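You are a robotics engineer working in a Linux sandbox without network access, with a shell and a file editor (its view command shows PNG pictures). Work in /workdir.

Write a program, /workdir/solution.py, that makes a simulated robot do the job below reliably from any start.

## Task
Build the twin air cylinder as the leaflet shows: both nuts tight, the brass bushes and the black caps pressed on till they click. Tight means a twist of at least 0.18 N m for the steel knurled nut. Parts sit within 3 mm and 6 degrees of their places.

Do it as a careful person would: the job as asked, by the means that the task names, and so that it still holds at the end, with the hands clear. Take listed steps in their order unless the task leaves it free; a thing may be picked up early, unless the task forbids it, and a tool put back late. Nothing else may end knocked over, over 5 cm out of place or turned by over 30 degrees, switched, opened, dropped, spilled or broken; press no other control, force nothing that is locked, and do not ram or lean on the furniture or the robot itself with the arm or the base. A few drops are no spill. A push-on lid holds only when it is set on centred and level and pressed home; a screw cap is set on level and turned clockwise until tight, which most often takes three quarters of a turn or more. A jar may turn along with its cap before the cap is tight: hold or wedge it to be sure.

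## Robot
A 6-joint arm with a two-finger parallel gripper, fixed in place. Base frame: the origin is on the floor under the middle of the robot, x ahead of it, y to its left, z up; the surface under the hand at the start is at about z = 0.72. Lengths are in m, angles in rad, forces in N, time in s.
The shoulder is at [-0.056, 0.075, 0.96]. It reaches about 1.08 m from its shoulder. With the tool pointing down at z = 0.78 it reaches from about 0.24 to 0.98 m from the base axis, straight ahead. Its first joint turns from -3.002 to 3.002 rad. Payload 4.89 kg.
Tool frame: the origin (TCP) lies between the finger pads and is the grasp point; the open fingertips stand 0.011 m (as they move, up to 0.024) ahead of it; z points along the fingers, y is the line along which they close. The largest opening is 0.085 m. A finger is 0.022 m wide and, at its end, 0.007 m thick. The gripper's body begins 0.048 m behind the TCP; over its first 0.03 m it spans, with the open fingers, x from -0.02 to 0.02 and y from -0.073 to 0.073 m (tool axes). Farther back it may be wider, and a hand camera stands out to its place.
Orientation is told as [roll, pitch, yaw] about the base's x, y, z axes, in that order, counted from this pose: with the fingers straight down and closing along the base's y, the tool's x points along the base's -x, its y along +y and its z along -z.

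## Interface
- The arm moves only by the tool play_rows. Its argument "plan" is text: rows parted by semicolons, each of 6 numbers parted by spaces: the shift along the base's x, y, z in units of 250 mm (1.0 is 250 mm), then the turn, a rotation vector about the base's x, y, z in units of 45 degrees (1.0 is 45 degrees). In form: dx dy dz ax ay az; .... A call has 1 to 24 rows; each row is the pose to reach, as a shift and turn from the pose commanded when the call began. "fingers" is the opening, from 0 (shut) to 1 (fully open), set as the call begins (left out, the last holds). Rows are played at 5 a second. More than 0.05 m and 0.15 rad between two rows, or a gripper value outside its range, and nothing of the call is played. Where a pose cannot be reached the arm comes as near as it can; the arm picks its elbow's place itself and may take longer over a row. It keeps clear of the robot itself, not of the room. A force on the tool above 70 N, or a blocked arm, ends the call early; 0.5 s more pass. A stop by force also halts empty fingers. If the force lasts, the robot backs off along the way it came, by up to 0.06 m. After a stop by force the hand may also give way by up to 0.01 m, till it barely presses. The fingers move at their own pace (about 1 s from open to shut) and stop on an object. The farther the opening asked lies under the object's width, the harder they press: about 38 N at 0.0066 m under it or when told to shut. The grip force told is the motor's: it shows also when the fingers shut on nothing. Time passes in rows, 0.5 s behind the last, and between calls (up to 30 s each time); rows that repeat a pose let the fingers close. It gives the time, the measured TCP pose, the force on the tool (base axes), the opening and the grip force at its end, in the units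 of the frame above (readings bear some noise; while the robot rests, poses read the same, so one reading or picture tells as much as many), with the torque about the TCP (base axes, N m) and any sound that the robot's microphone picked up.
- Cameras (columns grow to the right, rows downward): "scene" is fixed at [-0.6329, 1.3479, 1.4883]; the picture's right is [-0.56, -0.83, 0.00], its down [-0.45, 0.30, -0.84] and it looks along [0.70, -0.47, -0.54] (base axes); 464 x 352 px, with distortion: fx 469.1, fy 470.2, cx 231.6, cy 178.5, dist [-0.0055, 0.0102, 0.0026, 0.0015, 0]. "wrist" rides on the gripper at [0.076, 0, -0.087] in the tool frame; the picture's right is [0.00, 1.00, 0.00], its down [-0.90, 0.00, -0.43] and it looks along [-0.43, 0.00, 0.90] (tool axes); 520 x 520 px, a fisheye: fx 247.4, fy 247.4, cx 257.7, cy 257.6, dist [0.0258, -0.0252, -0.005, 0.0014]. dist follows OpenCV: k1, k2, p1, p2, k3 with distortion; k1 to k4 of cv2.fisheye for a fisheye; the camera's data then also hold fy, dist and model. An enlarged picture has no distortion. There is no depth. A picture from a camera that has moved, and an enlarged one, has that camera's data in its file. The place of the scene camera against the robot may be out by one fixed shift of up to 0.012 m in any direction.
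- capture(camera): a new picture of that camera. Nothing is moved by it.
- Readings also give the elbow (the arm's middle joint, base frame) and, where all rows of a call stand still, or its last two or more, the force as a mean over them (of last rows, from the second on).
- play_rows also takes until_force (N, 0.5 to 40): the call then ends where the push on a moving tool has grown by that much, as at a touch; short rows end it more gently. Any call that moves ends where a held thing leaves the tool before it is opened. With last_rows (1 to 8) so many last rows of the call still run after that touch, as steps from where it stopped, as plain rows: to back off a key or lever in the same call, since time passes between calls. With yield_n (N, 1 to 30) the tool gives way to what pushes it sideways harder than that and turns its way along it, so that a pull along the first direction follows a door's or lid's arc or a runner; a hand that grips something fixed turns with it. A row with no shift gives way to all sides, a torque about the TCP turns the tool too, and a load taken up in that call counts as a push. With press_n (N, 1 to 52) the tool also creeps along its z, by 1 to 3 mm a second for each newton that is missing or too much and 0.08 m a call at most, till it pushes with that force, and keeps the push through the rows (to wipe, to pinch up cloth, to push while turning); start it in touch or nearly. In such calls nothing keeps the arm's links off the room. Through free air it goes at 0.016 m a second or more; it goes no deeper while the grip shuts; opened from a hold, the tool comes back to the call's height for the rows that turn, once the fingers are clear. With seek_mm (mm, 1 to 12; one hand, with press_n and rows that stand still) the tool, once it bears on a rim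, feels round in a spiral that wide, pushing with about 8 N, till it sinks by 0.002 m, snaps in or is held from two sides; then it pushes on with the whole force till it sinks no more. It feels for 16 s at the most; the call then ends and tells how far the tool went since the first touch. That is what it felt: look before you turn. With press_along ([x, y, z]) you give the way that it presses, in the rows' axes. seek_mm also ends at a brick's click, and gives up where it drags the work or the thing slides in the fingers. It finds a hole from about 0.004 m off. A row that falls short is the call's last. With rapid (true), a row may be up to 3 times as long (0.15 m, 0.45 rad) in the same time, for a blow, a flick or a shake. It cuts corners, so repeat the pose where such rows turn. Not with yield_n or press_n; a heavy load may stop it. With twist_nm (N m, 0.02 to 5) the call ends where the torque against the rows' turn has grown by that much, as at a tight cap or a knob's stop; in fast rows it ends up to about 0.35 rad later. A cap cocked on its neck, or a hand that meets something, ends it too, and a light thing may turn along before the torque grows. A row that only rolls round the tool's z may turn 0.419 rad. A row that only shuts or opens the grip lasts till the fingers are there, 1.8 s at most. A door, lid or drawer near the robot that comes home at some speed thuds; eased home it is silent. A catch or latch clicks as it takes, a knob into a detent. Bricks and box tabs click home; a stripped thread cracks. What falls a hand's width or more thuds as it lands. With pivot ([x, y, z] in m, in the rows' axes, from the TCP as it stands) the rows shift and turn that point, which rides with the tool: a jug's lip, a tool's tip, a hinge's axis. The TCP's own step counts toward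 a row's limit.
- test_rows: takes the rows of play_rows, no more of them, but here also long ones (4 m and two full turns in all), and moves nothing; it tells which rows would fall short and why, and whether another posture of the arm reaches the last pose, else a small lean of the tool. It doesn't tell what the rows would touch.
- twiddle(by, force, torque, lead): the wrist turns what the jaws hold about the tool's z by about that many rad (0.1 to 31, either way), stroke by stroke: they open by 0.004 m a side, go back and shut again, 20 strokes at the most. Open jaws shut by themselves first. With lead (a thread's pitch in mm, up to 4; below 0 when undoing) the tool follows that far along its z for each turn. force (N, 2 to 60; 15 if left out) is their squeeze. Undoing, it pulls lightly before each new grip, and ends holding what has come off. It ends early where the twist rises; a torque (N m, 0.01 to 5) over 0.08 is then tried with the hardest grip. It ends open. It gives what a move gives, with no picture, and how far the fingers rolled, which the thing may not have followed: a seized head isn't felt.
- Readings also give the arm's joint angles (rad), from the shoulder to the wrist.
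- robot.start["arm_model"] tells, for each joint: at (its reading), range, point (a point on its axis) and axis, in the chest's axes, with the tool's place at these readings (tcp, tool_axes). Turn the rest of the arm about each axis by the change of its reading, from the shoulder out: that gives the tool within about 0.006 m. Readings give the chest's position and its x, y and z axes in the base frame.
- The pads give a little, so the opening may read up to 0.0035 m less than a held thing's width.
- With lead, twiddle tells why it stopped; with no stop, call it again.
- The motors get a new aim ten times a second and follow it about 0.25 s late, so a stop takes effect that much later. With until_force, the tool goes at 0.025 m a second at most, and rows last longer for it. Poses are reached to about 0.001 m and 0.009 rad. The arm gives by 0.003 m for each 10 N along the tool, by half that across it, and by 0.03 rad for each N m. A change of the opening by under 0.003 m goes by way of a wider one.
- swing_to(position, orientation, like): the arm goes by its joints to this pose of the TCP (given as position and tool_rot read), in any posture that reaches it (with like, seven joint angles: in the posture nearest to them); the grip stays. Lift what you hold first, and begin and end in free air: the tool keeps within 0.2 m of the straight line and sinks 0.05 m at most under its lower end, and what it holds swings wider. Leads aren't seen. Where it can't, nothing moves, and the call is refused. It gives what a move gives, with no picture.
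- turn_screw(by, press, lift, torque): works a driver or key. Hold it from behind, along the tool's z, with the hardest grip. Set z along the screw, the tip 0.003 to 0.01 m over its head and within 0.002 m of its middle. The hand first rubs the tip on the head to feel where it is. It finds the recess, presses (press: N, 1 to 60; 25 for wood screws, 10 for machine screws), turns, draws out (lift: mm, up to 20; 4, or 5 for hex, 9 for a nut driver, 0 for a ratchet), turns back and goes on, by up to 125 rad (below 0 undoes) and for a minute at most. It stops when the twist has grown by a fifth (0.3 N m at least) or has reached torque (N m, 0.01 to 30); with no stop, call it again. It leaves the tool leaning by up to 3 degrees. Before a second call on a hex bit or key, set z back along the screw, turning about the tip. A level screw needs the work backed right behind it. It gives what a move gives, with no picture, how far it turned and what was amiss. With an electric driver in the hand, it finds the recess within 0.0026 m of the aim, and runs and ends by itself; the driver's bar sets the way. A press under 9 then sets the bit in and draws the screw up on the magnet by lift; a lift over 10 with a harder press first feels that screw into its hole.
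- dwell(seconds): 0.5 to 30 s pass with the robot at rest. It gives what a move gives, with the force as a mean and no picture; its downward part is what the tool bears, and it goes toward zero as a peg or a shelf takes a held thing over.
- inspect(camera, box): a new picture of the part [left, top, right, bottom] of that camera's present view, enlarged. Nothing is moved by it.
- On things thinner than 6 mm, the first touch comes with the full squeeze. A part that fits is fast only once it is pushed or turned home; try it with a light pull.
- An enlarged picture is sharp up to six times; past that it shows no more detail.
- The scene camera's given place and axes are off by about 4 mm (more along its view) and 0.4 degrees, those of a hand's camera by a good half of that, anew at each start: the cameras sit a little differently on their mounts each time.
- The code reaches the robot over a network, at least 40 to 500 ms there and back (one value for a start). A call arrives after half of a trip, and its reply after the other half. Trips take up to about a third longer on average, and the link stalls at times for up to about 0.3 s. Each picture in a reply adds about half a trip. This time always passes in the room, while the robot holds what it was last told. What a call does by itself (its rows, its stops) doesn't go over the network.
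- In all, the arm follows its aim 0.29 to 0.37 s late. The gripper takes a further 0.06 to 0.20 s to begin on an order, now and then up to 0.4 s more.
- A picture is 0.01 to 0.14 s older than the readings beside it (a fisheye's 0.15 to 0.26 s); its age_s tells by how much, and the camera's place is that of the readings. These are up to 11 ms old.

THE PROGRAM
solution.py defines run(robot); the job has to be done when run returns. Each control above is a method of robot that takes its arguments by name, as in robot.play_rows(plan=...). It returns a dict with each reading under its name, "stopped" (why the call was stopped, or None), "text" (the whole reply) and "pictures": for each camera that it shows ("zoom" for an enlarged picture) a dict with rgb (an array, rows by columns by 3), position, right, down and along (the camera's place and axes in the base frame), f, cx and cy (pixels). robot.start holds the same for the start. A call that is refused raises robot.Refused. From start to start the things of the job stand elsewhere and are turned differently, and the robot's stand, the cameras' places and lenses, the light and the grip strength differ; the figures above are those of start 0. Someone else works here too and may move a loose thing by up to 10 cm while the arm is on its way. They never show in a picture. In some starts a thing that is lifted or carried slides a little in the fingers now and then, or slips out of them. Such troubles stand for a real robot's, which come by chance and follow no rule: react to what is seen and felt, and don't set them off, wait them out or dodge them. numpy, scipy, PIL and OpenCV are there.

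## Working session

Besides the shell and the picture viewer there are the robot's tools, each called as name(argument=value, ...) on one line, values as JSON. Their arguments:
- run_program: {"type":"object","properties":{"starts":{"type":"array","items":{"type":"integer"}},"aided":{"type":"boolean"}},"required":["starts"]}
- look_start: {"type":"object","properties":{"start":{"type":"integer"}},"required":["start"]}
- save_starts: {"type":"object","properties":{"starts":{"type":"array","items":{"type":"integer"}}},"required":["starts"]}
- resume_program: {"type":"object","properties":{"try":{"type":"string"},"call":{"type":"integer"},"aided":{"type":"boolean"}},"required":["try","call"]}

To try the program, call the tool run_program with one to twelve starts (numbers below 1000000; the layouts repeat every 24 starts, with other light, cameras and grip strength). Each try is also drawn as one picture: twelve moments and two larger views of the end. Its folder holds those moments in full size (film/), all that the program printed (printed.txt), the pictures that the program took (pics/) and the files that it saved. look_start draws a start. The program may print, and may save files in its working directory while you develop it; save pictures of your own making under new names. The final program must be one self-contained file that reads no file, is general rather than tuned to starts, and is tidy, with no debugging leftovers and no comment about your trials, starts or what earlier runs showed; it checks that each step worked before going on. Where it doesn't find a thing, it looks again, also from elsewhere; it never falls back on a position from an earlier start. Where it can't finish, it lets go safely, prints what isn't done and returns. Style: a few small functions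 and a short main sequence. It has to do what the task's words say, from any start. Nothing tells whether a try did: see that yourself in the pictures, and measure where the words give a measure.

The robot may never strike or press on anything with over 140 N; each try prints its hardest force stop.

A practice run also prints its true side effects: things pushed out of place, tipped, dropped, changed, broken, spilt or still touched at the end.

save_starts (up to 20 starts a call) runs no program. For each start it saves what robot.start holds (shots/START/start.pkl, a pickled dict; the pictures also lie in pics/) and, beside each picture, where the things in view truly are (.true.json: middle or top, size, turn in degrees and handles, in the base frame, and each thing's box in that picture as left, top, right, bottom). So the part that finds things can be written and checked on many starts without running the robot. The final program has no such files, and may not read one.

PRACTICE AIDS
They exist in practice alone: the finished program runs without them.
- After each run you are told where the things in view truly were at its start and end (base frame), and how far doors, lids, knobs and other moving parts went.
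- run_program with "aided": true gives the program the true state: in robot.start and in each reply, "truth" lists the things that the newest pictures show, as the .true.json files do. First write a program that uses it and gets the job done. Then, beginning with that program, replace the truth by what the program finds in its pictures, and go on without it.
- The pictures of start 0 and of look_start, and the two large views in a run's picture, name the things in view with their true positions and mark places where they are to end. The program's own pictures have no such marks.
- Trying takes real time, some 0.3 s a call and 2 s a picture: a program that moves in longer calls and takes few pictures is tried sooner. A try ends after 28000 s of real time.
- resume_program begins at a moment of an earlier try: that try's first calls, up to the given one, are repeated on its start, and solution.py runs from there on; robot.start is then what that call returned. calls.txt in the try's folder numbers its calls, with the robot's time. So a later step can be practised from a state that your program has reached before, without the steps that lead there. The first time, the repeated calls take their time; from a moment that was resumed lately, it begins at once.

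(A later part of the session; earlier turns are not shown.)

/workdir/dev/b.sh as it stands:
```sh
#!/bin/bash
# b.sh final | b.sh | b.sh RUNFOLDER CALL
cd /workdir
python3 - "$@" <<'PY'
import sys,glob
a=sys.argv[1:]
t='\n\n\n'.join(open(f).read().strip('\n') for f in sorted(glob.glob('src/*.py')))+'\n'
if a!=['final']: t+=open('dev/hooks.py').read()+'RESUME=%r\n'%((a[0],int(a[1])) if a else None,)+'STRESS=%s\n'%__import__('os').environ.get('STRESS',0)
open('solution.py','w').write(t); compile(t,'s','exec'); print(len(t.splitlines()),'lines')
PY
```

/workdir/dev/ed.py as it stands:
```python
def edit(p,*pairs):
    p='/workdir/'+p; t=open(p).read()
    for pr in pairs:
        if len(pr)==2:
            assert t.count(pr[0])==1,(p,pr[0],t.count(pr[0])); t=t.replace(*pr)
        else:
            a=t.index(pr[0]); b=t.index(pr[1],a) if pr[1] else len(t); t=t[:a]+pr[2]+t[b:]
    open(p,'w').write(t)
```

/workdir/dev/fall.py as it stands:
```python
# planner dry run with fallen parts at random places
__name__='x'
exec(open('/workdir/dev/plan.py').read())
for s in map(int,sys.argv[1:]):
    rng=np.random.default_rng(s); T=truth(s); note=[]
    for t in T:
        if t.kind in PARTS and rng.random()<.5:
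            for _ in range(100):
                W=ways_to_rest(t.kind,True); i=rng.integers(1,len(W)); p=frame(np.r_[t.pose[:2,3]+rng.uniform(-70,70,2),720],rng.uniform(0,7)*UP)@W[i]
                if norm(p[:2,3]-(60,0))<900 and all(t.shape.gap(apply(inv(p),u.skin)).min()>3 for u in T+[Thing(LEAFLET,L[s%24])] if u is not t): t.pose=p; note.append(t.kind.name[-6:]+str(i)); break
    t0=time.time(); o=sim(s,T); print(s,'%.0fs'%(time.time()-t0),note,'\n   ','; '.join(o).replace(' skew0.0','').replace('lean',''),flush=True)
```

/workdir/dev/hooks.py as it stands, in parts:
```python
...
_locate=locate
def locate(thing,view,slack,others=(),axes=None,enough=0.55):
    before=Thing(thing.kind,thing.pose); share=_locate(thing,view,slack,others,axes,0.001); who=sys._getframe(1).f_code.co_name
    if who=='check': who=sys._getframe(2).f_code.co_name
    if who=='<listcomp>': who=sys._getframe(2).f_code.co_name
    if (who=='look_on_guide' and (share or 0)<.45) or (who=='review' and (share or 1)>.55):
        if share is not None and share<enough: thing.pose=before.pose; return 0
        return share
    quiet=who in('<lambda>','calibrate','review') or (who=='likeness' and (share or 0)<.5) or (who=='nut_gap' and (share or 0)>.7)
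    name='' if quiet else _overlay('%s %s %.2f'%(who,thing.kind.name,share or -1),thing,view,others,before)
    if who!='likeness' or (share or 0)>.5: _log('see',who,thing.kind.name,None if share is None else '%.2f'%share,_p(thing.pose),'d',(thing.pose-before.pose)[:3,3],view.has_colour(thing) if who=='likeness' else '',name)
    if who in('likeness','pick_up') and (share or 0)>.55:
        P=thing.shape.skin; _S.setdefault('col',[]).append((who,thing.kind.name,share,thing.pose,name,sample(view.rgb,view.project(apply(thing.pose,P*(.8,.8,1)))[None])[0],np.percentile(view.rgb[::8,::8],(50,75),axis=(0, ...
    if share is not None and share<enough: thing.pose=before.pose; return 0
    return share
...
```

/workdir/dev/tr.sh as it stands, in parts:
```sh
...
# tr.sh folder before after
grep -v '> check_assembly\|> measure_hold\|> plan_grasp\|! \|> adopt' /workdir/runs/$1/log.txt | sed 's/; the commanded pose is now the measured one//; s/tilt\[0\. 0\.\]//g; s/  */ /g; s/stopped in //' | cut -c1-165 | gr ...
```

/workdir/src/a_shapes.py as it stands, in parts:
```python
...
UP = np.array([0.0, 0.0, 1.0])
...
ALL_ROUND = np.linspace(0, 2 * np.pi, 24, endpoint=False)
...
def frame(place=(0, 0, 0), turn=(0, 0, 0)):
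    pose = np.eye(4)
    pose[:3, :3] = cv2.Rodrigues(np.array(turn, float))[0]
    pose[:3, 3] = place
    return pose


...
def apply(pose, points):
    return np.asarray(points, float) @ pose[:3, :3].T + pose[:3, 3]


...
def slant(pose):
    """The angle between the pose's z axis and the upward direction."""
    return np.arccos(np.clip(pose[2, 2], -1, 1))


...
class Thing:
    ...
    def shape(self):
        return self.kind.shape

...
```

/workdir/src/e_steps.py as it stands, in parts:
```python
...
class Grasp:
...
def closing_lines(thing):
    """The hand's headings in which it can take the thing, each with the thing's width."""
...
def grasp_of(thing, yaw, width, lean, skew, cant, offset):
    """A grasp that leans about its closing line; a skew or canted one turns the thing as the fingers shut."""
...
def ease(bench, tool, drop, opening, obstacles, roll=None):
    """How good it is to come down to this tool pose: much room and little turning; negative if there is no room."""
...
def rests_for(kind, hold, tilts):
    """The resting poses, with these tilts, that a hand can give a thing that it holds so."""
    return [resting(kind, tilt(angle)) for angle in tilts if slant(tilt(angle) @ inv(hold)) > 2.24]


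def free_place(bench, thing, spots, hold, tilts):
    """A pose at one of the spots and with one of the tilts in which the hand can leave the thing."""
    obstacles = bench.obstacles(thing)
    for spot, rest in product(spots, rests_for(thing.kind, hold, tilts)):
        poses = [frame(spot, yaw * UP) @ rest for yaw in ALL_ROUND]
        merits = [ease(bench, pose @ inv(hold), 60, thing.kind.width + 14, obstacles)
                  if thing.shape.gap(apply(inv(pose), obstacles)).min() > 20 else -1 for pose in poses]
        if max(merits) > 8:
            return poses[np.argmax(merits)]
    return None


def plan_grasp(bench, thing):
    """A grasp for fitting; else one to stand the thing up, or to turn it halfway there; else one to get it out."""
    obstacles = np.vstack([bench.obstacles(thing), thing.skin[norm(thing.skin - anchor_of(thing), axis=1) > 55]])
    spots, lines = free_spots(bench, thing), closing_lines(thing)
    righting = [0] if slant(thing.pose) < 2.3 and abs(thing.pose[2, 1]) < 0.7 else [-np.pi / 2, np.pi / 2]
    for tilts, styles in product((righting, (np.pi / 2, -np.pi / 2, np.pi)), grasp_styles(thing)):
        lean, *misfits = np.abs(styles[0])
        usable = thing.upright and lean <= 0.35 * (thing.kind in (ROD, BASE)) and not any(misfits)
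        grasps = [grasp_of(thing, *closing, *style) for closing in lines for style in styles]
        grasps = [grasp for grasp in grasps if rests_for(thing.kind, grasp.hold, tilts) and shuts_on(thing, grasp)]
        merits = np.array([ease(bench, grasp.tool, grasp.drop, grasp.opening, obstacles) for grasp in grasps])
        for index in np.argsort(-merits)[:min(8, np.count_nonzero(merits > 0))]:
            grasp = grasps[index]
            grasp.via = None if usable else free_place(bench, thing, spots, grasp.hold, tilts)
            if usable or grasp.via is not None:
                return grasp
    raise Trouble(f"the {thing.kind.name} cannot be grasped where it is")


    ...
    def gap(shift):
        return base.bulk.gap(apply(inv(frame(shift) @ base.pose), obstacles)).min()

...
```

```bash
cd /workdir && python3 - <<'E'
exec(open('/workdir/dev/ed.py').read())
edit('src/e_steps.py',
('''def free_place(''','''def plan_grasp(''','''def righting(thing):
    """The tilts to give the thing next: upright, or halfway there."""
    return [0] if slant(thing.pose) < 2.3 and abs(thing.pose[2, 1]) < 0.7 else [-np.pi / 2, np.pi / 2]


def can_be_righted(bench, thing, obstacles):
    grasps = (grasp_of(thing, *closing, lean, 0, 0, 0) for closing in closing_lines(thing) for lean in (-0.8, 0.8))
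    return thing.upright or any(rests_for(thing.kind, grasp.hold, righting(thing))
                                and ease(bench, grasp.tool, grasp.drop, grasp.opening, obstacles) > 0 for grasp in grasps)


def free_place(bench, thing, spots, hold, tilts):
    """A pose at one of the spots and with one of the tilts in which the hand can leave the thing."""
    obstacles = bench.obstacles(thing)
    for spot, rest in product(spots, rests_for(thing.kind, hold, tilts)):
        poses = [frame(spot, yaw * UP) @ rest for yaw in ALL_ROUND]
        merits = np.array([ease(bench, pose @ inv(hold), 60, thing.kind.width + 14, obstacles)
                           if thing.shape.gap(apply(inv(pose), obstacles)).min() > 20 else -1 for pose in poses])
        for index in np.argsort(-merits):
            if merits[index] > 8 and can_be_righted(bench, Thing(thing.kind, poses[index]), obstacles):
                return poses[index]
    return None


'''),
('''    righting = [0] if slant(thing.pose) < 2.3 and abs(thing.pose[2, 1]) < 0.7 else [-np.pi / 2, np.pi / 2]
''',''),
('product((righting, (np','product((righting(thing), (np'))
E
(timeout 500 python3 dev/fall.py 1 2 4 7 8 17 18 19 > /tmp/o1 2>&1 &); timeout 500 python3 dev/fall.py 11 13 14 20 21 22 23 0 > /tmp/o2 2>&1; sleep 30; cat /tmp/o1 /tmp/o2 | grep -o -E "^[0-9]+ [0-9]+s|.{0,200}FAIL[^;]*|Trace.*|.*Error.*"; sed -i 's/^def locate(thing,view,slack,others=(),axes=None,enough=0.55)/def locate(thing,view,slack,others=(),axes=None,enough=0.58)/; s/if who==.<listcomp>.:/if who in("<listcomp>","<dictcomp>"):/; s/(share or 0)<.45) or/(share or 0)<.6) or/' dev/hooks.py; STRESS=0.6 dev/b.sh
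```

```text
1 88s
2 72s
4 58s
7 52s
8 50s
17 42s
18 38s
11 63s
13 62s
14 67s
20 32s
21 42s
22 69s
23 49s
0 38s
1617 lines
```

run_program(starts=[25,26,31,33,34,35,39,42])

```text
start 25: the program ran to its end; ended at 1564 s after 680 calls; force stops 0; side effects: none; picture: runs/019_start25/film.png
truly, at the start (base frame, m): cylinder base middle [0.658, 0.58, 0.785], turned 16.0 degrees; blue cylinder head middle [0.61, 0.42, 0.73], turned -46.0 degrees; red yoke middle [0.863, 0.437, 0.726], turned -1.0 degrees; cylinder barrel middle [0.372, 0.615, 0.765], turned -179.0 degrees; piston rod middle [0.435, 0.697, 0.803], turned -45.0 degrees; white stop sleeve middle [0.293, 0.409, 0.735], turned -1.0 degrees; cylinder barrel middle [0.423, 0.529, 0.765], turned -14.0 degrees; piston rod middle [0.484, 0.647, 0.803], turned -45.0 degrees; white stop sleeve middle [0.512, 0.83, 0.735], turned 20.0 degrees; steel knurled nut middle [0.872, 0.132, 0.73], turned -51.0 degrees; brass guide bush middle [0.939, 0.311, 0.732], turned -173.0 degrees; black buffer cap middle [0.616, 0.237, 0.729], turned 84.0 degrees; steel knurled nut middle [0.705, 0.192, 0.73], turned -156.0 degrees; brass guide bush middle [0.466, 0.298, 0.732], turned -88.0 degrees; black buffer cap middle [0.633, 0.1, 0.729], turned -107.0 degrees
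truly, at the end (base frame, m): cylinder base middle [0.629, 0.585, 0.785], turned 16.0 degrees; blue cylinder head middle [0.627, 0.594, 0.831], turned 16.0 degrees; red yoke middle [0.627, 0.594, 0.876], turned 16.0 degrees; cylinder barrel middle [0.601, 0.587, 0.781], turned -140.0 degrees; piston rod middle [0.652, 0.602, 0.814], turned -59.0 degrees; cylinder barrel middle [0.652, 0.601, 0.781], turned 33.0 degrees; piston rod middle [0.601, 0.587, 0.814], turned -59.0 degrees; steel knurled nut middle [0.7, 0.615, 0.851], turned 75.0 degrees; brass guide bush middle [0.652, 0.601, 0.841], turned -172.0 degrees; steel knurled nut middle [0.554, 0.573, 0.851], turned -105.0 degrees; brass guide bush middle [0.602, 0.587, 0.841], turned -55.0 degrees
Stopped: the cap cannot be grasped where it is. Not done: cap, cap.
troubles 17 calls 680 clock 1564 cpu 771

start 26: the program ran to its end; ended at 1035 s after 502 calls; force stops 0; side effects: twin head was dropped, not set down; twin piston was dropped, not set down; twin piston was dropped, not set down; picture: runs/019_start26/film.png
truly, at the start (base frame, m): cylinder base middle [0.645, 0.275, 0.785], turned 135.0 degrees; blue cylinder head middle [0.87, 0.409, 0.73], turned -141.0 degrees; red yoke middle [0.917, 0.195, 0.726], turned 107.0 degrees; cylinder barrel middle [0.383, 0.675, 0.765], turned -1.0 degrees; piston rod middle [0.435, 0.697, 0.803], turned -45.0 degrees; white stop sleeve middle [0.542, 0.686, 0.735], turned 111.0 degrees; cylinder barrel middle [0.483, 0.506, 0.765], turned -7.0 degrees; piston rod middle [0.484, 0.647, 0.803], turned -45.0 degrees; white stop sleeve middle [0.636, 0.383, 0.735], turned 7.0 degrees; steel knurled nut middle [0.398, 0.547, 0.73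], turned -13.0 degrees; brass guide bush middle [0.504, 0.424, 0.732], turned -69.0 degrees; black buffer cap middle [0.533, 0.466, 0.729], turned -28.0 degrees; steel knurled nut middle [0.78, 0.435, 0.73], turned 33.0 degrees; brass guide bush middle [0.753, 0.185, 0.732], turned -55.0 degrees; black buffer cap middle [0.678, 0.055, 0.729], turned 32.0 degrees
truly, at the end (base frame, m): cylinder base middle [0.645, 0.275, 0.785], turned 135.0 degrees; blue cylinder head middle [0.639, 0.269, 0.831], turned 135.0 degrees; red yoke middle [0.917, 0.195, 0.726], turned 107.0 degrees; cylinder barrel middle [0.657, 0.25, 0.781], turned -47.0 degrees; piston rod middle [0.62, 0.287, 0.814], turned -133.0 degrees; cylinder barrel middle [0.62, 0.287, 0.781], turned -37.0 degrees; piston rod middle [0.657, 0.25, 0.814], turned -67.0 degrees; steel knurled nut middle [0.692, 0.215, 0.851], turned -135.0 degrees; brass guide bush middle [0.62, 0.318, 0.853], turned 44.0 degrees; black buffer cap middle [0.533, 0.466, 0.729], turned -28.0 degrees; steel knurled nut middle [0.585, 0.323, 0.851], turned 50.0 degrees; brass guide bush middle [0.753, 0.185, 0.732], turned -55.0 degrees; black buffer cap middle [0.678, 0.055, 0.729], turned 32.0 degrees
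Stopped: not found: bush. Not done: bush, bush, yoke, cap, cap.
troubles 7 calls 502 clock 1035 cpu 257

start 31: the program ran to its end; ended at 1210 s after 619 calls; force stops 0; side effects: none; picture: runs/019_start31/film.png
truly, at the start (base frame, m): cylinder base middle [0.648, 0.417, 0.785], turned -46.0 degrees; blue cylinder head middle [0.764, 0.226, 0.73], turned -41.0 degrees; red yoke middle [1.049, 0.253, 0.726], turned 169.0 degrees; cylinder barrel middle [0.485, 0.517, 0.765], turned -70.0 degrees; piston rod middle [0.576, 0.626, 0.803], turned -45.0 degrees; white stop sleeve middle [0.755, 0.551, 0.735], turned 117.0 degrees; cylinder barrel middle [0.468, 0.335, 0.765], turned -131.0 degrees; piston rod middle [0.626, 0.576, 0.803], turned -45.0 degrees; white stop sleeve middle [0.519, 0.601, 0.735], turned 99.0 degrees; steel knurled nut middle [0.569, 0.299, 0.73], turned 6.0 degrees; brass guide bush middle [0.776, 0.491, 0.732], turned -134.0 degrees; black buffer cap middle [0.806, 0.298, 0.729], turned 165.0 degrees; steel knurled nut middle [0.928, 0.11, 0.73], turned 35.0 degrees; brass guide bush middle [0.785, 0.391, 0.732], turned 145.0 degrees; black buffer cap middle [0.877, 0.192, 0.729], turned -123.0 degrees
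truly, at the end (base frame, m): cylinder base middle [0.648, 0.418, 0.785], turned -46.0 degrees; blue cylinder head middle [0.655, 0.424, 0.831], turned -46.0 degrees; red yoke middle [0.656, 0.425, 0.876], turned -46.0 degrees; cylinder barrel middle [0.673, 0.406, 0.781], turned -70.0 degrees; cylinder barrel middle [0.637, 0.443, 0.781], turned -22.0 degrees; steel knurled nut middle [0.708, 0.37, 0.851], turned -52.0 degrees; brass guide bush middle [0.637, 0.443, 0.841], turned -135.0 degrees; black buffer cap middle [0.674, 0.406, 0.892], turned 179.0 degrees; steel knurled nut middle [0.602, 0.478, 0.851], turned -72.0 degrees; brass guide bush middle [0.673, 0.406, 0.841], turned -46.0 degrees; black buffer cap middle [0.637, 0.443, 0.892], turned -111.0 degrees; leaflet middle [0.914, 0.675, 0.853], turned -47.0 degrees
The cylinder is built.
troubles 9 calls 619 clock 1210 cpu 240

start 33: the program ran to its end; ended at 1556 s after 657 calls; force stops 0; side effects: none; picture: runs/019_start33/film.png
truly, at the start (base frame, m): cylinder base middle [0.529, 0.504, 0.785], turned 137.0 degrees; blue cylinder head middle [0.803, 0.547, 0.73], turned -158.0 degrees; red yoke middle [0.54, 0.284, 0.726], turned -2.0 degrees; cylinder barrel middle [0.16, 0.585, 0.765], turned 154.0 degrees; piston rod middle [0.293, 0.838, 0.803], turned -45.0 degrees; white stop sleeve middle [0.468, 0.659, 0.735], turned -68.0 degrees; cylinder barrel middle [0.407, 0.679, 0.765], turned 149.0 degrees; piston rod middle [0.343, 0.788, 0.803], turned -45.0 degrees; white stop sleeve middle [0.5, 0.715, 0.735], turned -114.0 degrees; steel knurled nut middle [0.662, 0.582, 0.73], turned -20.0 degrees; brass guide bush middle [0.441, 0.622, 0.732], turned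 121.0 degrees; black buffer cap middle [0.687, 0.359, 0.729], turned 144.0 degrees; steel knurled nut middle [0.577, 0.615, 0.73], turned 107.0 degrees; brass guide bush middle [0.385, 0.481, 0.732], turned -153.0 degrees; black buffer cap middle [0.404, 0.419, 0.729], turned -174.0 degrees
truly, at the end (base frame, m): cylinder base middle [0.529, 0.504, 0.785], turned 137.0 degrees; blue cylinder head middle [0.523, 0.498, 0.835], turned -43.0 degrees; red yoke middle [0.54, 0.284, 0.726], turned -2.0 degrees; cylinder barrel middle [0.542, 0.48, 0.781], turned 126.0 degrees; piston rod middle [0.505, 0.516, 0.814], turned -73.0 degrees; cylinder barrel middle [0.505, 0.515, 0.781], turned 151.0 degrees; piston rod middle [0.543, 0.48, 0.814], turned 68.0 degrees; steel knurled nut middle [0.468, 0.55, 0.848], turned 24.0 degrees; brass guide bush middle [0.441, 0.623, 0.732], turned 122.0 degrees; black buffer cap middle [0.687, 0.359, 0.729], turned 144.0 degrees; steel knurled nut middle [0.577, 0.447, 0.862], turned -81.0 degrees; brass guide bush middle [0.385, 0.481, 0.732], turned -153.0 degrees; black buffer cap middle [0.404, 0.419, 0.729], turned -174.0 degrees; leaflet middle [0.646, 0.856, 0.853], turned -32.0 degrees
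Stopped: the nut is not where it should be. Not done: bush, bush, yoke, cap, cap, tightening the nuts.
troubles 21 calls 657 clock 1556 cpu 366

start 34: the program ran to its end; ended at 1833 s after 1085 calls; force stops 0; side effects: none; picture: runs/019_start34/film.png
truly, at the start (base frame, m): cylinder base middle [0.636, 0.125, 0.785], turned -29.0 degrees; blue cylinder head middle [0.939, 0.355, 0.73], turned -38.0 degrees; red yoke middle [0.968, 0.164, 0.726], turned -48.0 degrees; cylinder barrel middle [0.724, 0.397, 0.765], turned 33.0 degrees; piston rod middle [0.576, 0.626, 0.803], turned -45.0 degrees; white stop sleeve middle [0.609, 0.742, 0.735], turned 108.0 degrees; cylinder barrel middle [0.743, 0.452, 0.765], turned 137.0 degrees; piston rod middle [0.626, 0.577, 0.803], turned -45.0 degrees; white stop sleeve middle [0.586, 0.406, 0.735], turned 174.0 degrees; steel knurled nut middle [0.865, 0.466, 0.73], turned 59.0 degrees; brass guide bush middle [0.635, 0.326, 0.732], turned -126.0 degrees; black buffer cap middle [0.784, 0.002, 0.729], turned 79.0 degrees; steel knurled nut middle [0.846, 0.015, 0.73], turned 55.0 degrees; brass guide bush middle [0.758, 0.148, 0.732], turned -161.0 degrees; black buffer cap middle [0.735, 0.229, 0.729], turned -9.0 degrees
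truly, at the end (base frame, m): cylinder base middle [0.636, 0.125, 0.785], turned -29.0 degrees; blue cylinder head middle [0.64, 0.133, 0.835], turned -29.0 degrees; red yoke middle [0.968, 0.164, 0.726], turned -48.0 degrees; cylinder barrel middle [0.618, 0.146, 0.781], turned -10.0 degrees; piston rod middle [0.618, 0.146, 0.814], turned -142.0 degrees; cylinder barrel middle [0.662, 0.121, 0.781], turned 160.0 degrees; piston rod middle [0.663, 0.12, 0.814], turned -89.0 degrees; steel knurled nut middle [0.704, 0.097, 0.862], turned -53.0 degrees; brass guide bush middle [0.635, 0.326, 0.732], turned -126.0 degrees; black buffer cap middle [0.784, 0.002, 0.729], turned 79.0 degrees; steel knurled nut middle [0.574, 0.17, 0.848], turned 80.0 degrees; brass guide bush middle [0.758, 0.148, 0.732], turned -161.0 degrees; black buffer cap middle [0.735, 0.229, 0.729], turned -9.0 degrees
Stopped: the nut does not get tight. Not done: bush, bush, yoke, cap, cap, tightening the nuts.
troubles 19 calls 1085 clock 1833 cpu 388

start 35: the program ran to its end; ended at 1098 s after 538 calls; force stops 0; side effects: twin barrel was dropped, not set down; twin barrel was dropped, not set down; twin piston was dropped, not set down; twin head was dropped, not set down; picture: runs/019_start35/film.png
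truly, at the start (base frame, m): cylinder base middle [0.718, 0.228, 0.785], turned -59.0 degrees; blue cylinder head middle [0.848, 0.42, 0.73], turned -142.0 degrees; red yoke middle [0.851, 0.274, 0.726], turned -123.0 degrees; cylinder barrel middle [0.44, 0.724, 0.765], turned 85.0 degrees; piston rod middle [0.506, 0.767, 0.803], turned -45.0 degrees; white stop sleeve middle [0.694, 0.627, 0.735], turned -153.0 degrees; cylinder barrel middle [0.648, 0.482, 0.765], turned -6.0 degrees; piston rod middle [0.555, 0.718, 0.803], turned -45.0 degrees; white stop sleeve middle [0.541, 0.656, 0.735], turned 27.0 degrees; steel knurled nut middle [0.999, 0.354, 0.73], turned -168.0 degrees; brass guide bush middle [0.586, 0.53, 0.732], turned 16.0 degrees; black buffer cap middle [0.894, 0.363, 0.729], turned -103.0 degrees; steel knurled nut middle [0.527, 0.584, 0.73], turned 141.0 degrees; brass guide bush middle [0.866, 0.147, 0.732], turned 20.0 degrees; black buffer cap middle [0.703, 0.522, 0.729], turned 170.0 degrees
truly, at the end (base frame, m): cylinder base middle [0.719, 0.229, 0.785], turned -60.0 degrees; blue cylinder head middle [0.728, 0.233, 0.831], turned 120.0 degrees; red yoke middle [0.851, 0.274, 0.726], turned -123.0 degrees; cylinder barrel middle [0.714, 0.255, 0.781], turned 78.0 degrees; piston rod middle [0.714, 0.255, 0.814], turned -31.0 degrees; cylinder barrel middle [0.74, 0.211, 0.781], turned 47.0 degrees; piston rod middle [0.74, 0.211, 0.814], turned -90.0 degrees; steel knurled nut middle [0.756, 0.175, 0.854], turned -113.0 degrees; brass guide bush middle [0.586, 0.53, 0.732], turned 16.0 degrees; black buffer cap middle [0.894, 0.363, 0.729], turned -103.0 degrees; steel knurled nut middle [0.527, 0.584, 0.73], turned 141.0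 degrees; brass guide bush middle [0.866, 0.147, 0.732], turned 20.0 degrees; black buffer cap middle [0.703, 0.522, 0.729], turned 170.0 degrees
Stopped: not found: nut. Not done: nut, nut, bush, bush, yoke, cap, cap, tightening the nuts.
troubles 8 calls 538 clock 1098 cpu 354

start 39: the program ran to its end; ended at 1178 s after 576 calls; force stops 0; side effects: twin head was dropped, not set down; twin piston was dropped, not set down; twin barrel was dropped, not set down; picture: runs/019_start39/film.png
truly, at the start (base frame, m): cylinder base middle [0.46, 0.346, 0.785], turned -132.0 degrees; blue cylinder head middle [0.724, 0.438, 0.73], turned -38.0 degrees; red yoke middle [0.847, 0.265, 0.726], turned 134.0 degrees; cylinder barrel middle [0.475, 0.508, 0.765], turned -165.0 degrees; piston rod middle [0.47, 0.803, 0.803], turned -45.0 degrees; white stop sleeve middle [0.357, 0.658, 0.735], turned -137.0 degrees; cylinder barrel middle [0.332, 0.697, 0.765], turned -137.0 degrees; piston rod middle [0.519, 0.753, 0.803], turned -45.0 degrees; white stop sleeve middle [0.574, 0.658, 0.735], turned -117.0 degrees; steel knurled nut middle [0.598, 0.602, 0.73], turned 80.0 degrees; brass guide bush middle [0.879, 0.415, 0.732], turned 108.0 degrees; black buffer cap middle [0.564, 0.279, 0.729], turned 129.0 degrees; steel knurled nut middle [0.72, 0.616, 0.73], turned 45.0 degrees; brass guide bush middle [0.501, 0.64, 0.732], turned -31.0 degrees; black buffer cap middle [0.733, 0.172, 0.729], turned -124.0 degrees
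truly, at the end (base frame, m): cylinder base middle [0.46, 0.346, 0.785], turned -132.0 degrees; blue cylinder head middle [0.466, 0.34, 0.831], turned 48.0 degrees; red yoke middle [0.466, 0.34, 0.876], turned 48.0 degrees; cylinder barrel middle [0.449, 0.32, 0.781], turned -78.0 degrees; cylinder barrel middle [0.484, 0.359, 0.781], turned -164.0 degrees; steel knurled nut middle [0.416, 0.283, 0.851], turned 16.0 degrees; brass guide bush middle [0.449, 0.321, 0.841], turned 141.0 degrees; black buffer cap middle [0.484, 0.36, 0.892], turned 132.0 degrees; steel knurled nut middle [0.517, 0.396, 0.851], turned -25.0 degrees; brass guide bush middle [0.484, 0.36, 0.841], turned -58.0 degrees; black buffer cap middle [0.449, 0.321, 0.892], turned -174.0 degrees
The cylinder is built.
troubles 9 calls 576 clock 1178 cpu 210

start 42: the program ran to its end; ended at 1251 s after 603 calls; force stops 0; side effects: none; picture: runs/019_start42/film.png
truly, at the start (base frame, m): cylinder base middle [0.555, 0.635, 0.785], turned -136.0 degrees; blue cylinder head middle [0.864, 0.326, 0.73], turned -135.0 degrees; red yoke middle [0.681, 0.528, 0.726], turned 156.0 degrees; cylinder barrel middle [0.325, 0.764, 0.765], turned 62.0 degrees; piston rod middle [0.47, 0.803, 0.803], turned -45.0 degrees; white stop sleeve middle [0.514, 0.499, 0.735], turned 36.0 degrees; cylinder barrel middle [0.339, 0.524, 0.765], turned 127.0 degrees; piston rod middle [0.52, 0.753, 0.803], turned -45.0 degrees; white stop sleeve middle [0.402, 0.823, 0.735], turned 60.0 degrees; steel knurled nut middle [0.798, 0.521, 0.73], turned 54.0 degrees; brass guide bush middle [0.663, 0.415, 0.732], turned -24.0 degrees; black buffer cap middle [0.582, 0.45, 0.729], turned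 -3.0 degrees; steel knurled nut middle [0.635, 0.339, 0.73], turned 166.0 degrees; brass guide bush middle [0.636, 0.476, 0.732], turned 48.0 degrees; black buffer cap middle [0.846, 0.409, 0.729], turned 149.0 degrees
truly, at the end (base frame, m): cylinder base middle [0.555, 0.635, 0.785], turned -136.0 degrees; blue cylinder head middle [0.561, 0.629, 0.831], turned -136.0 degrees; red yoke middle [0.561, 0.629, 0.876], turned 44.0 degrees; cylinder barrel middle [0.579, 0.647, 0.781], turned 51.0 degrees; cylinder barrel middle [0.542, 0.61, 0.781], turned 178.0 degrees; steel knurled nut middle [0.615, 0.682, 0.851], turned 108.0 degrees; brass guide bush middle [0.542, 0.611, 0.841], turned 6.0 degrees; black buffer cap middle [0.542, 0.611, 0.892], turned 11.0 degrees; steel knurled nut middle [0.507, 0.576, 0.851], turned -51.0 degrees; brass guide bush middle [0.579, 0.647, 0.841], turned -106.0 degrees; black buffer cap middle [0.579, 0.647, 0.892], turned 178.0 degrees; leaflet middle [0.734, 0.861, 0.853], turned -31.0 degrees
The cylinder is built.
troubles 9 calls 603 clock 1251 cpu 284
```

```bash
cd /workdir && for s in 33 34; do echo == $s; sed -n '/== STEP fit head/,$p' runs/019_start$s/log.txt | sed 's/; the commanded pose is now the measured one//; s/tilt\[0\. 0\.\]//g; s/  */ /g; s/stopped in //; s/the torque grew by the amount asked/TW/; s/yaw[-0-9.]*//' | grep -E "nut_gap|twist|TROUBLE|STEP|DROP|see look_on|see check_ass" | awk '{k=$1; if(k!=p || $3!="see")print; p=k}' | cut -c1-130 | head -$((s==33?52:44)); done
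```

```text
== 33
#306 t716 == STEP fit head cpu174
#314 t739 DROP head 8 25 h102
#315 t741 TROUBLE dropped head
#329 t793 see check_assembly base 0.85 [523. 497.5 720.3]  d [-0.3 -0.2 0. ] f103
#338 t810 see look_on_guide head 0.85 [523.3 497.5 820.8]  d [ 0.3 -0. -0.5] f105
#338 t810 == STEP fit nut cpu207
#346 t833 DROP nut 6 11 h141
#347 t835 TROUBLE dropped nut
#356 t866 TROUBLE the nut is not where it should be
#370 t904 see check_assembly head 0.86 [523.2 497.2 821.3]  d [ 0.2 -0.3 0. ] f116
#379 t922 . play 22 {'press_n': 5, 'twist_nm': 0.15} [577.5 446.6 870.1] j0.60 F [-1.2, -0.4, 2.7] Tz 0.05 w27.2 
#383 t928 see look_on_guide nut 0.81 [579. 446.1 836.5]  d [ 0.1 0.7 -4.8] f120
#385 t931 see nut_gap nut 0.82 [579.1 446.3 836. ]  d [ 0.1 0.1 -0.5] 
#390 t938 see nut_gap nut 0.66 [578.6 446.2 836.8]  d [-0.5 -0.1 0.8] f122
#391 t941 == STEP fit nut cpu239
#399 t957 DROP nut 1 27 h60
#400 t959 TROUBLE dropped nut
#414 t996 see check_assembly head 0.80 [523.5 497.8 821.3]  d [0.3 0.6 0. ] f126
#420 t1008 . play 22 {'press_n': 5, 'twist_nm': 0.15} [467.2 549.5 877.7] j0.82 F [-3.5, -3.9, 3.5] Tz 0.01 w27.6 
#424 t1013 see look_on_guide nut 0.94 [467.6 549.4 847.8]  d [-0.3 -0.2 6.5] f128
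#426 t1016 see nut_gap nut 0.94 [467.8 549.4 848. ]  d [ 0.1 -0. 0.3] 
#431 t1023 see nut_gap nut 0.87 [467.5 549.3 848.3]  d [-0.2 -0.1 0.3] 
#434 t1033 . play 14 {'twist_nm': 0.15, 'press_n': 5} [467.6 549.6 879.2] j2.70 F [-0.5, -0.7, 4.7] Tz 0.04 w27.3 
#436 t1035 see nut_gap nut 0.92 [467.5 549.4 847. ]  d [-0. 0.1 -1.3] 
#439 t1045 . play 14 {'twist_nm': 0.15} [467.8 549.9 876.1] j2.71 F [2.4, 4.1, -0.5] Tz -0.01 w26.9 
#441 t1047 see nut_gap nut 0.92 [467.5 549.4 846. ]  d [-0. -0.1 -1. ] 
#444 t1057 . play 14 {'twist_nm': 0.15} [467.4 549.3 874.4] j2.71 F [0.3, -1.4, -0.3] Tz 0.03 w27.8 
#446 t1058 see nut_gap nut 0.88 [467.7 549.4 845.2]  d [ 0.3 0.1 -0.9] 
#449 t1069 . play 14 {'twist_nm': 0.15} [467.6 549.5 873.6] j2.70 F [0.1, -0.1, 0.1] Tz 0.03 w27.5 
#451 t1071 see nut_gap nut 0.91 [467.5 549.3 844.1]  d [-0.3 -0.1 -1.1] 
#454 t1081 . play 14 {'twist_nm': 0.15} [467.6 549.4 872.8] j2.70 F [0.8, 0.6, -0.4] Tz 0.0 w26.9 
#456 t1082 see nut_gap nut 0.88 [467.5 549.3 843. ]  d [ 0. -0.1 -1.1] 
#459 t1092 . play 14 {'twist_nm': 0.15} [467.4 549. 871.4] j2.71 F [4.1, 0.2, 0.3] Tz 0.04 w27.4 
#461 t1095 see nut_gap nut 0.90 [467.4 549.3 841.7]  d [-0. 0. -1.3] 
#464 t1103 . play 4 {'twist_nm': 0.15} [467.5 549.5 870.8] j-1.13 F [0.0, 0.3, -0.7] Tz 0.05 w28.0 
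#466 t1105 see nut_gap nut 0.92 [467.6 549.6 841.5]  d [ 0.2 0.3 -0.2] 
#467 t1108 == STEP tighten nut cpu253
#469 t1110 see nut_gap nut 0.93 [467.6 549.5 841.2]  d [-0.4 -0.1 -0. ] 
#476 t1126 . play 24 {'twist_nm': 0.23} [467.4 549.4 872.7] j-0.30 F [0.2, -0.4, -0.3] Tz 0.04 w28.0 
#480 t1138 . play 24 {'twist_nm': 0.23} [467.4 549.3 873. ] j-0.30 F [-0.4, 0.7, -0.3] Tz 0.02 w27.7 
#484 t1149 . play 24 {'twist_nm': 0.23} [467.2 549.2 873. ] j-0.30 F [-3.0, -3.0, 3.9] Tz 0.02 w27.5 
#488 t1161 . play 24 {'twist_nm': 0.23} [467.3 549.3 872.5] j-0.30 F [-4.3, -0.1, 0.0] Tz 0.04 w28.0 
#492 t1174 . play 24 {'twist_nm': 0.23} [467.5 549.2 872.5] j-0.41 F [0.5, -0.4, 0.2] Tz -0.07 w26.9 row 24: TW
#495 t1177 see nut_gap nut 0.88 [467.7 549.4 839.2]  d [ 0.1 -0.1 -2. ] 
#498 t1187 . play 24 {'twist_nm': 0.23} [467.7 549.1 870.9] j-1.50 F [0.7, 0.8, -0.8] Tz -0.09 w27.6 row 14: TW
#501 t1190 see nut_gap nut 0.87 [467.6 549.6 838.8]  d [-0.1 0.2 -0.4] 
#501 t1190 TROUBLE the nut does not get tight
#507 t1206 see nut_gap nut 0.88 [467.2 549.6 838.7]  d [-0.4 -0. -0.1] 
#514 t1218 . play 24 {'twist_nm': 0.23} [467. 549.5 870.6] j-2.56 F [0.4, 0.4, -0.9] Tz -0.04 w27.0 row 3: TW
#517 t1222 see nut_gap nut 0.89 [467.6 549.7 839.1]  d [0.4 0.1 0.4] 
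#520 t1227 . play 24 {'twist_nm': 0.23} [467.8 549.9 870.8] j-2.56 F [-0.9, -0.2, 0.3] Tz -0.07 w27.2 row 3: TW
#523 t1232 see nut_gap nut 0.89 [467.8 549.8 839.4]  d [0.2 0.1 0.3] 
== 34
#376 t776 == STEP fit head cpu297
#384 t794 DROP head 1 12 h60
#385 t795 TROUBLE dropped head
#414 t860 see check_assembly base 0.85 [640.9 133.8 719.5]  d [0.6 0.4 0. ] f107
#424 t875 see look_on_guide head 0.85 [640.9 133.3 820.2]  d [ 0. -0.5 -0.3] f109
#424 t875 == STEP fit nut cpu327
#432 t896 DROP nut 6 12 h105
#433 t898 TROUBLE dropped nut
#447 t930 see check_assembly head 0.90 [640.3 133. 820.5]  d [-0.5 -0.7 0. ] f116
#456 t944 . play 22 {'press_n': 5, 'twist_nm': 0.15} [705.2 97.6 868.2] j0.57 F [-0.7, -0.3, 5.3] Tz 0.07 w27.1 
#460 t949 see look_on_guide nut 0.76 [706.4 95.9 835.5]  d [-0.4 -0.2 -5. ] f120
#462 t952 see nut_gap nut 0.80 [706.6 95.9 835.7]  d [ 0.2 -0. 0.2] 
#467 t958 see nut_gap nut 0.72 [706.1 96.4 836.3]  d [-0.5 0.5 0.7] 
#468 t960 == STEP fit nut cpu341
#476 t974 DROP nut 6 32 h186
#477 t975 TROUBLE dropped nut
#491 t1004 see check_assembly head 0.90 [640.8 133.5 820.5]  d [0.5 0.5 0. ] f125
#498 t1015 . play 22 {'press_n': 5, 'twist_nm': 0.15} [573.9 170.3 876.8] j0.69 F [-0.7, -1.2, 1.8] Tz 0.03 w27.2 
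#502 t1019 see look_on_guide nut 0.92 [573.9 170.2 846.9]  d [-0.4 -0.1 6.5] f127
#504 t1021 see nut_gap nut 0.91 [574. 170.1 847.3]  d [ 0.1 -0.1 0.4] 
#509 t1026 see nut_gap nut 0.90 [574.1 170.5 847.1]  d [ 0.1 0.4 -0.2] 
#512 t1034 . play 14 {'twist_nm': 0.15} [574. 170.4 877.9] j2.70 F [-2.4, -0.9, 0.4] Tz 0.0 w27.9 
#514 t1035 see nut_gap nut 0.89 [573.9 170.2 846.3]  d [-0.2 -0.3 -0.8] 
#517 t1044 . play 14 {'twist_nm': 0.15} [574.3 170.6 877.1] j2.70 F [-0.2, -0.9, -0.2] Tz 0.02 w27.7 
#519 t1045 see nut_gap nut 0.89 [573.9 170.3 845.1]  d [ 0. 0.1 -1.2] 
#522 t1053 . play 14 {'twist_nm': 0.15} [573.6 169.9 876.3] j2.70 F [-0.5, 0.0, 0.7] Tz 0.04 w27.2 
#524 t1054 see nut_gap nut 0.94 [573.9 170.1 844.2]  d [-0. -0.2 -0.9] 
#527 t1063 . play 14 {'twist_nm': 0.15} [574. 170.6 874.7] j2.70 F [0.2, -0.7, -0.6] Tz 0.0 w27.8 
#529 t1064 see nut_gap nut 0.89 [574.1 170.5 843.1]  d [ 0.3 0.4 -1.2] 
#532 t1073 . play 14 {'twist_nm': 0.15} [573.8 170.4 874. ] j2.70 F [0.1, -0.1, 0.3] Tz 0.02 w28.2 
#534 t1075 see nut_gap nut 0.90 [573.7 170.3 842. ]  d [-0.4 -0.2 -1.1] 
#537 t1083 . play 14 {'twist_nm': 0.15} [574.2 170.5 872.9] j2.70 F [0.4, -0.4, -0.1] Tz 0.05 w27.3 
#539 t1084 see nut_gap nut 0.88 [574. 170.4 841. ]  d [ 0.3 0.1 -1. ] 
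#542 t1091 . play 5 {'twist_nm': 0.15} [574. 170.6 872.7] j-1.01 F [0.1, -1.1, -0.7] Tz 0.04 w27.5 
#544 t1093 see nut_gap nut 0.92 [574. 170.6 840.4]  d [-0. 0.2 -0.6] 
#545 t1095 == STEP tighten nut cpu353
#547 t1096 see nut_gap nut 0.91 [573.8 170.4 840.4]  d [-0.5 0.1 -0. ] 
#554 t1110 . play 24 {'twist_nm': 0.23} [574. 170.3 872.2] j-0.30 F [0.6, -0.4, 0.6] Tz 0.04 w28.2 
#558 t1121 . play 24 {'twist_nm': 0.23} [573.8 170.5 872.1] j-0.30 F [0.0, 0.9, 0.0] Tz 0.05 w27.2 
#562 t1131 . play 24 {'twist_nm': 0.23} [574.2 170.6 872.5] j-0.30 F [2.8, 2.1, 2.1] Tz 0.05 w28.1 
#566 t1141 . play 24 {'twist_nm': 0.23} [574.1 170.3 872.2] j-0.30 F [-0.1, -0.8, 0.1] Tz 0.01 w27.8 
#570 t1153 . play 24 {'twist_nm': 0.23} [573.8 170.2 871.7] j-0.30 F [-0.2, 0.1, -0.2] Tz 0.15 w27.4 
#574 t1162 . play 24 {'twist_nm': 0.23} [574.2 170.9 872.1] j-1.29 F [-0.2, -0.3, 0.5] Tz -0.05 w27.2 row 15: TW
#577 t1166 see nut_gap nut 0.90 [573.6 170.3 838. ]  d [-0.2 -0.1 -2.5] 
```

```bash
cd /workdir && for s in 33:34[7-9]:37[0-2] 34:433:449 35:xx:xx; do IFS=: read a b c <<<$s; echo == $a; sed -n "/^#$b /,/^#$c /p" runs/019_start$a/log.txt | grep -E "see (like|pick|meas).* nut| at " | sed 's/  */ /g; s/yaw[-0-9.]*//' | cut -c1-130; done; sed -n '/== STEP fit nut/,$p' runs/019_start35/log.txt | sed 's/; the commanded pose is now the measured one//; s/tilt\[0\. 0\.\]//g; s/  */ /g; s/stopped in //; s/the torque grew by the amount asked/TW/; s/yaw[-0-9.]*//' | grep -E "TROUBLE|STEP|DROP|see .* nut|  at" | cut -c1-120 | head -40
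```

```text
== 33
#354 t844 see likeness nut 0.71 [594.1 547.6 740.3] tilt[0. 0.]  d [-1.1 0.9 0. ] True f109
#354 t844 see likeness nut 0.71 [593.9 546.6 720.3] tilt[0. 0.]  d [-1.3 -0.1 0. ] True f110
#354 t844 at [594.1 547.6 740.3] tilt[0. 0.] 
#356 t866 see pick_up nut 0.53 [594.2 547.6 740.3] tilt[0. 0.]  d [0.1 0.1 0. ] f111
#361 t877 see likeness nut 0.87 [593.9 547.6 720.3] tilt[0. 0.]  d [-2.3 -0.5 0. ] True f112
#361 t877 see likeness nut 0.82 [593.8 547.6 740.3] tilt[0. 0.]  d [-2.3 -0.5 0. ] True f113
#361 t877 see likeness nut 0.51 [583. 540.6 733.7] tilt[-663. -748.]  d [-4.6 4.3 0. ] True f114
#361 t877 at [593.9 547.6 720.3] tilt[0. 0.] 
#363 t892 see pick_up nut 0.63 [596.3 548. 720.3] tilt[0. 0.]  d [2.4 0.4 0. ] f115
== 34
#438 t907 see likeness nut 0.52 [700.7 465.6 739.5] tilt[0. 0.]  d [-0.7 0.2 0. ] True f113
#438 t907 see likeness nut 0.76 [700.4 466.3 719.5] tilt[0. 0.]  d [-1. -0.7 0. ] True f114
#438 t907 at [700.4 466.3 719.5] tilt[0. 0.] 
#440 t918 see pick_up nut 0.68 [701.5 465.2 719.5] tilt[0. 0.]  d [ 1.2 -1.1 0. ] f115
#448 t930 see measure_hold nut 0.70 [706.4 97.9 880.4] tilt[ 12. -14.]  d [-1.4 1.2 -3.7] f117
#448 t930 see measure_hold nut 0.67 [706.2 98. 880.1] tilt[ 14. -15.]  d [-0.2 0.1 -0.3] f118
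#448 t930 see measure_hold nut 0.68 [706.2 98. 880.1] tilt[ 14. -15.]  d [-0. 0. -0.] f119
== 35
#285 t637 == STEP fit nut cpu167
#287 t646 see pick_up nut 0.86 [999.6 354.4 719.7]  d [-0.6 0.3 0. ] f072
#292 t654 DROP nut 0 20 h37
#293 t656 TROUBLE dropped nut
#299 t664 see likeness nut 0.52 [775.9 255.9 733.1] tilt[-883. -469.]  d [ 0.1 -0.5 0. ] True f073
#302 t664 see likeness nut 0.50 [962.7 413.5 739.7]  d [-1.3 -0.9 0. ] True f074
#302 t664 see likeness nut 0.63 [958.4 410. 719.7]  d [-5.6 3.1 0. ] True f075
#308 t677 see likeness nut 0.64 [751.7 209.8 757.1] tilt[860. 510.]  d [-3.7 3.5 0. ] False f076
#308 t677 see likeness nut 0.63 [764.8 187.6 757.1] tilt[859. 513.]  d [ 0.5 -3.7 0. ] True f077
#308 t677 see likeness nut 0.63 [742.6 225.1 757.1] tilt[860. 510.]  d [ 0.7 -3.7 0. ] False f078
#308 t677 see likeness nut 0.62 [769.9 179.1 757.1] tilt[864. 504.]  d [-4.2 4.5 0. ] True f079
#308 t677 see likeness nut 0.62 [731.8 243.4 757.1] tilt[862. 506.]  d [-0.3 -3.3 0. ] False f080
#309 t677 see likeness nut 0.59 [697.3 301.8 757.1] tilt[878. 478.]  d [ 0.5 -2. 0. ] False f081
#309 t677 see likeness nut 0.59 [716.7 271.4 757.1] tilt[859. 513.]  d [-1.2 2.1 0. ] True f082
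#312 t677 see likeness nut 0.60 [957.7 409.6 739.7]  d [-6.2 -0.9 0. ] True f083
#312 t677 see likeness nut 0.76 [967.1 403.7 733.1] tilt[-537. 844.]  d [-8.7 -5.3 0. ] True f084
#314 t696 see pick_up nut 0.89 [966.3 404.4 733.1] tilt[-542. 841.]  d [-0.8 0.7 0. ] f085
#321 t709 see measure_hold nut 0.80 [817.7 420. 762. ] tilt[-1000. -2.]  d [-0. 0.2 0. ] f086
#329 t726 see pick_up nut 0.61 [819.7 428.2 733.1] tilt[-999. 44.]  d [2.4 7.4 0. ] f087
#332 t733 TROUBLE row 7: the arm was blocked (forearm on something outside)
#338 t755 see pick_up nut 0.77 [819.6 429. 733.1] tilt[-1000. 2.]  d [-0. 0.8 0. ] f088
#346 t772 see measure_hold nut 0.92 [806.8 421.7 750.3] tilt[ 4. -1.]  d [-0.3 0.5 1.1] f089
#354 t788 see pick_up nut 0.91 [807.2 420.3 719.7]  d [-0.2 -0.4 0. ] f090
#362 t801 see measure_hold nut 0.87 [763. 165.9 886.6] tilt[-1. -3.]  d [-0.3 0.3 0.3] f092
#373 t820 TROUBLE the nut is not where it should be
#387 t844 see likeness nut 0.67 [724.7 317.9 733.1] tilt[-841. -541.]  d [-6.5 -7.1 0. ] False f093
#387 t844 see likeness nut 0.50 [677.1 209. 733.1] tilt[892. 453.]  d [ 2.8 -0. 0. ] False f094
#387 t844 see likeness nut 0.54 [692.5 298.5 854.1] tilt[850. 527.]  d [-2.4 0.5 0. ] True f095
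#393 t858 see likeness nut 0.50 [744. 177.2 757.1] tilt[-904. -428.]  d [ 1. -1.3 0. ] True f096
#413 t885 see likeness nut 0.59 [942.4 594.4 733.1] tilt[ 739. -674.]  d [-5.9 7.4 0. ] True f097
#414 t885 see likeness nut 0.66 [698.5 301.6 757.1] tilt[868. 496.]  d [-1.7 -6.7 0. ] False f098
#420 t898 see likeness nut 0.62 [691.4 312.3 757.1] tilt[876. 482.]  d [-0.5 -2.2 0. ] False f099
#420 t898 see likeness nut 0.60 [680. 303.1 757.1] tilt[-925. -380.]  d [ 3.7 -3.1 0. ] False f100
#428 t912 see likeness nut 0.51 [535.3 703.3 733.1] tilt[-522. -853.]  d [-1.5 8.2 0. ] True f101
#431 t912 see likeness nut 0.86 [667.6 873.9 733.1] tilt[-764. 645.]  d [ 2.6 -6.9 0. ] True f102
#449 t938 see likeness nut 0.60 [ 62.5 236.3 733.1] tilt[1000. -5.]  d [-1.7 5.6 0. ] True f103
#455 t950 see likeness nut 0.68 [469. 793.2 733.1] tilt[ 703. -711.]  d [ 4. -6.2 0. ] True f104
#456 t950 see likeness nut 0.56 [672.6 883.7 733.1] tilt[-838. 545.]  d [10.2 0.7 0. ] True f105
#459 t961 see likeness nut 0.60 [589.4 686.8 733.1] tilt[-812. 583.]  d [ 2.8 11.4 0. ] True f106
#459 t961 see likeness nut 0.56 [597.1 748.8 733.1] tilt[-718. -696.]  d [-0.3 1.4 0. ] True f107
```

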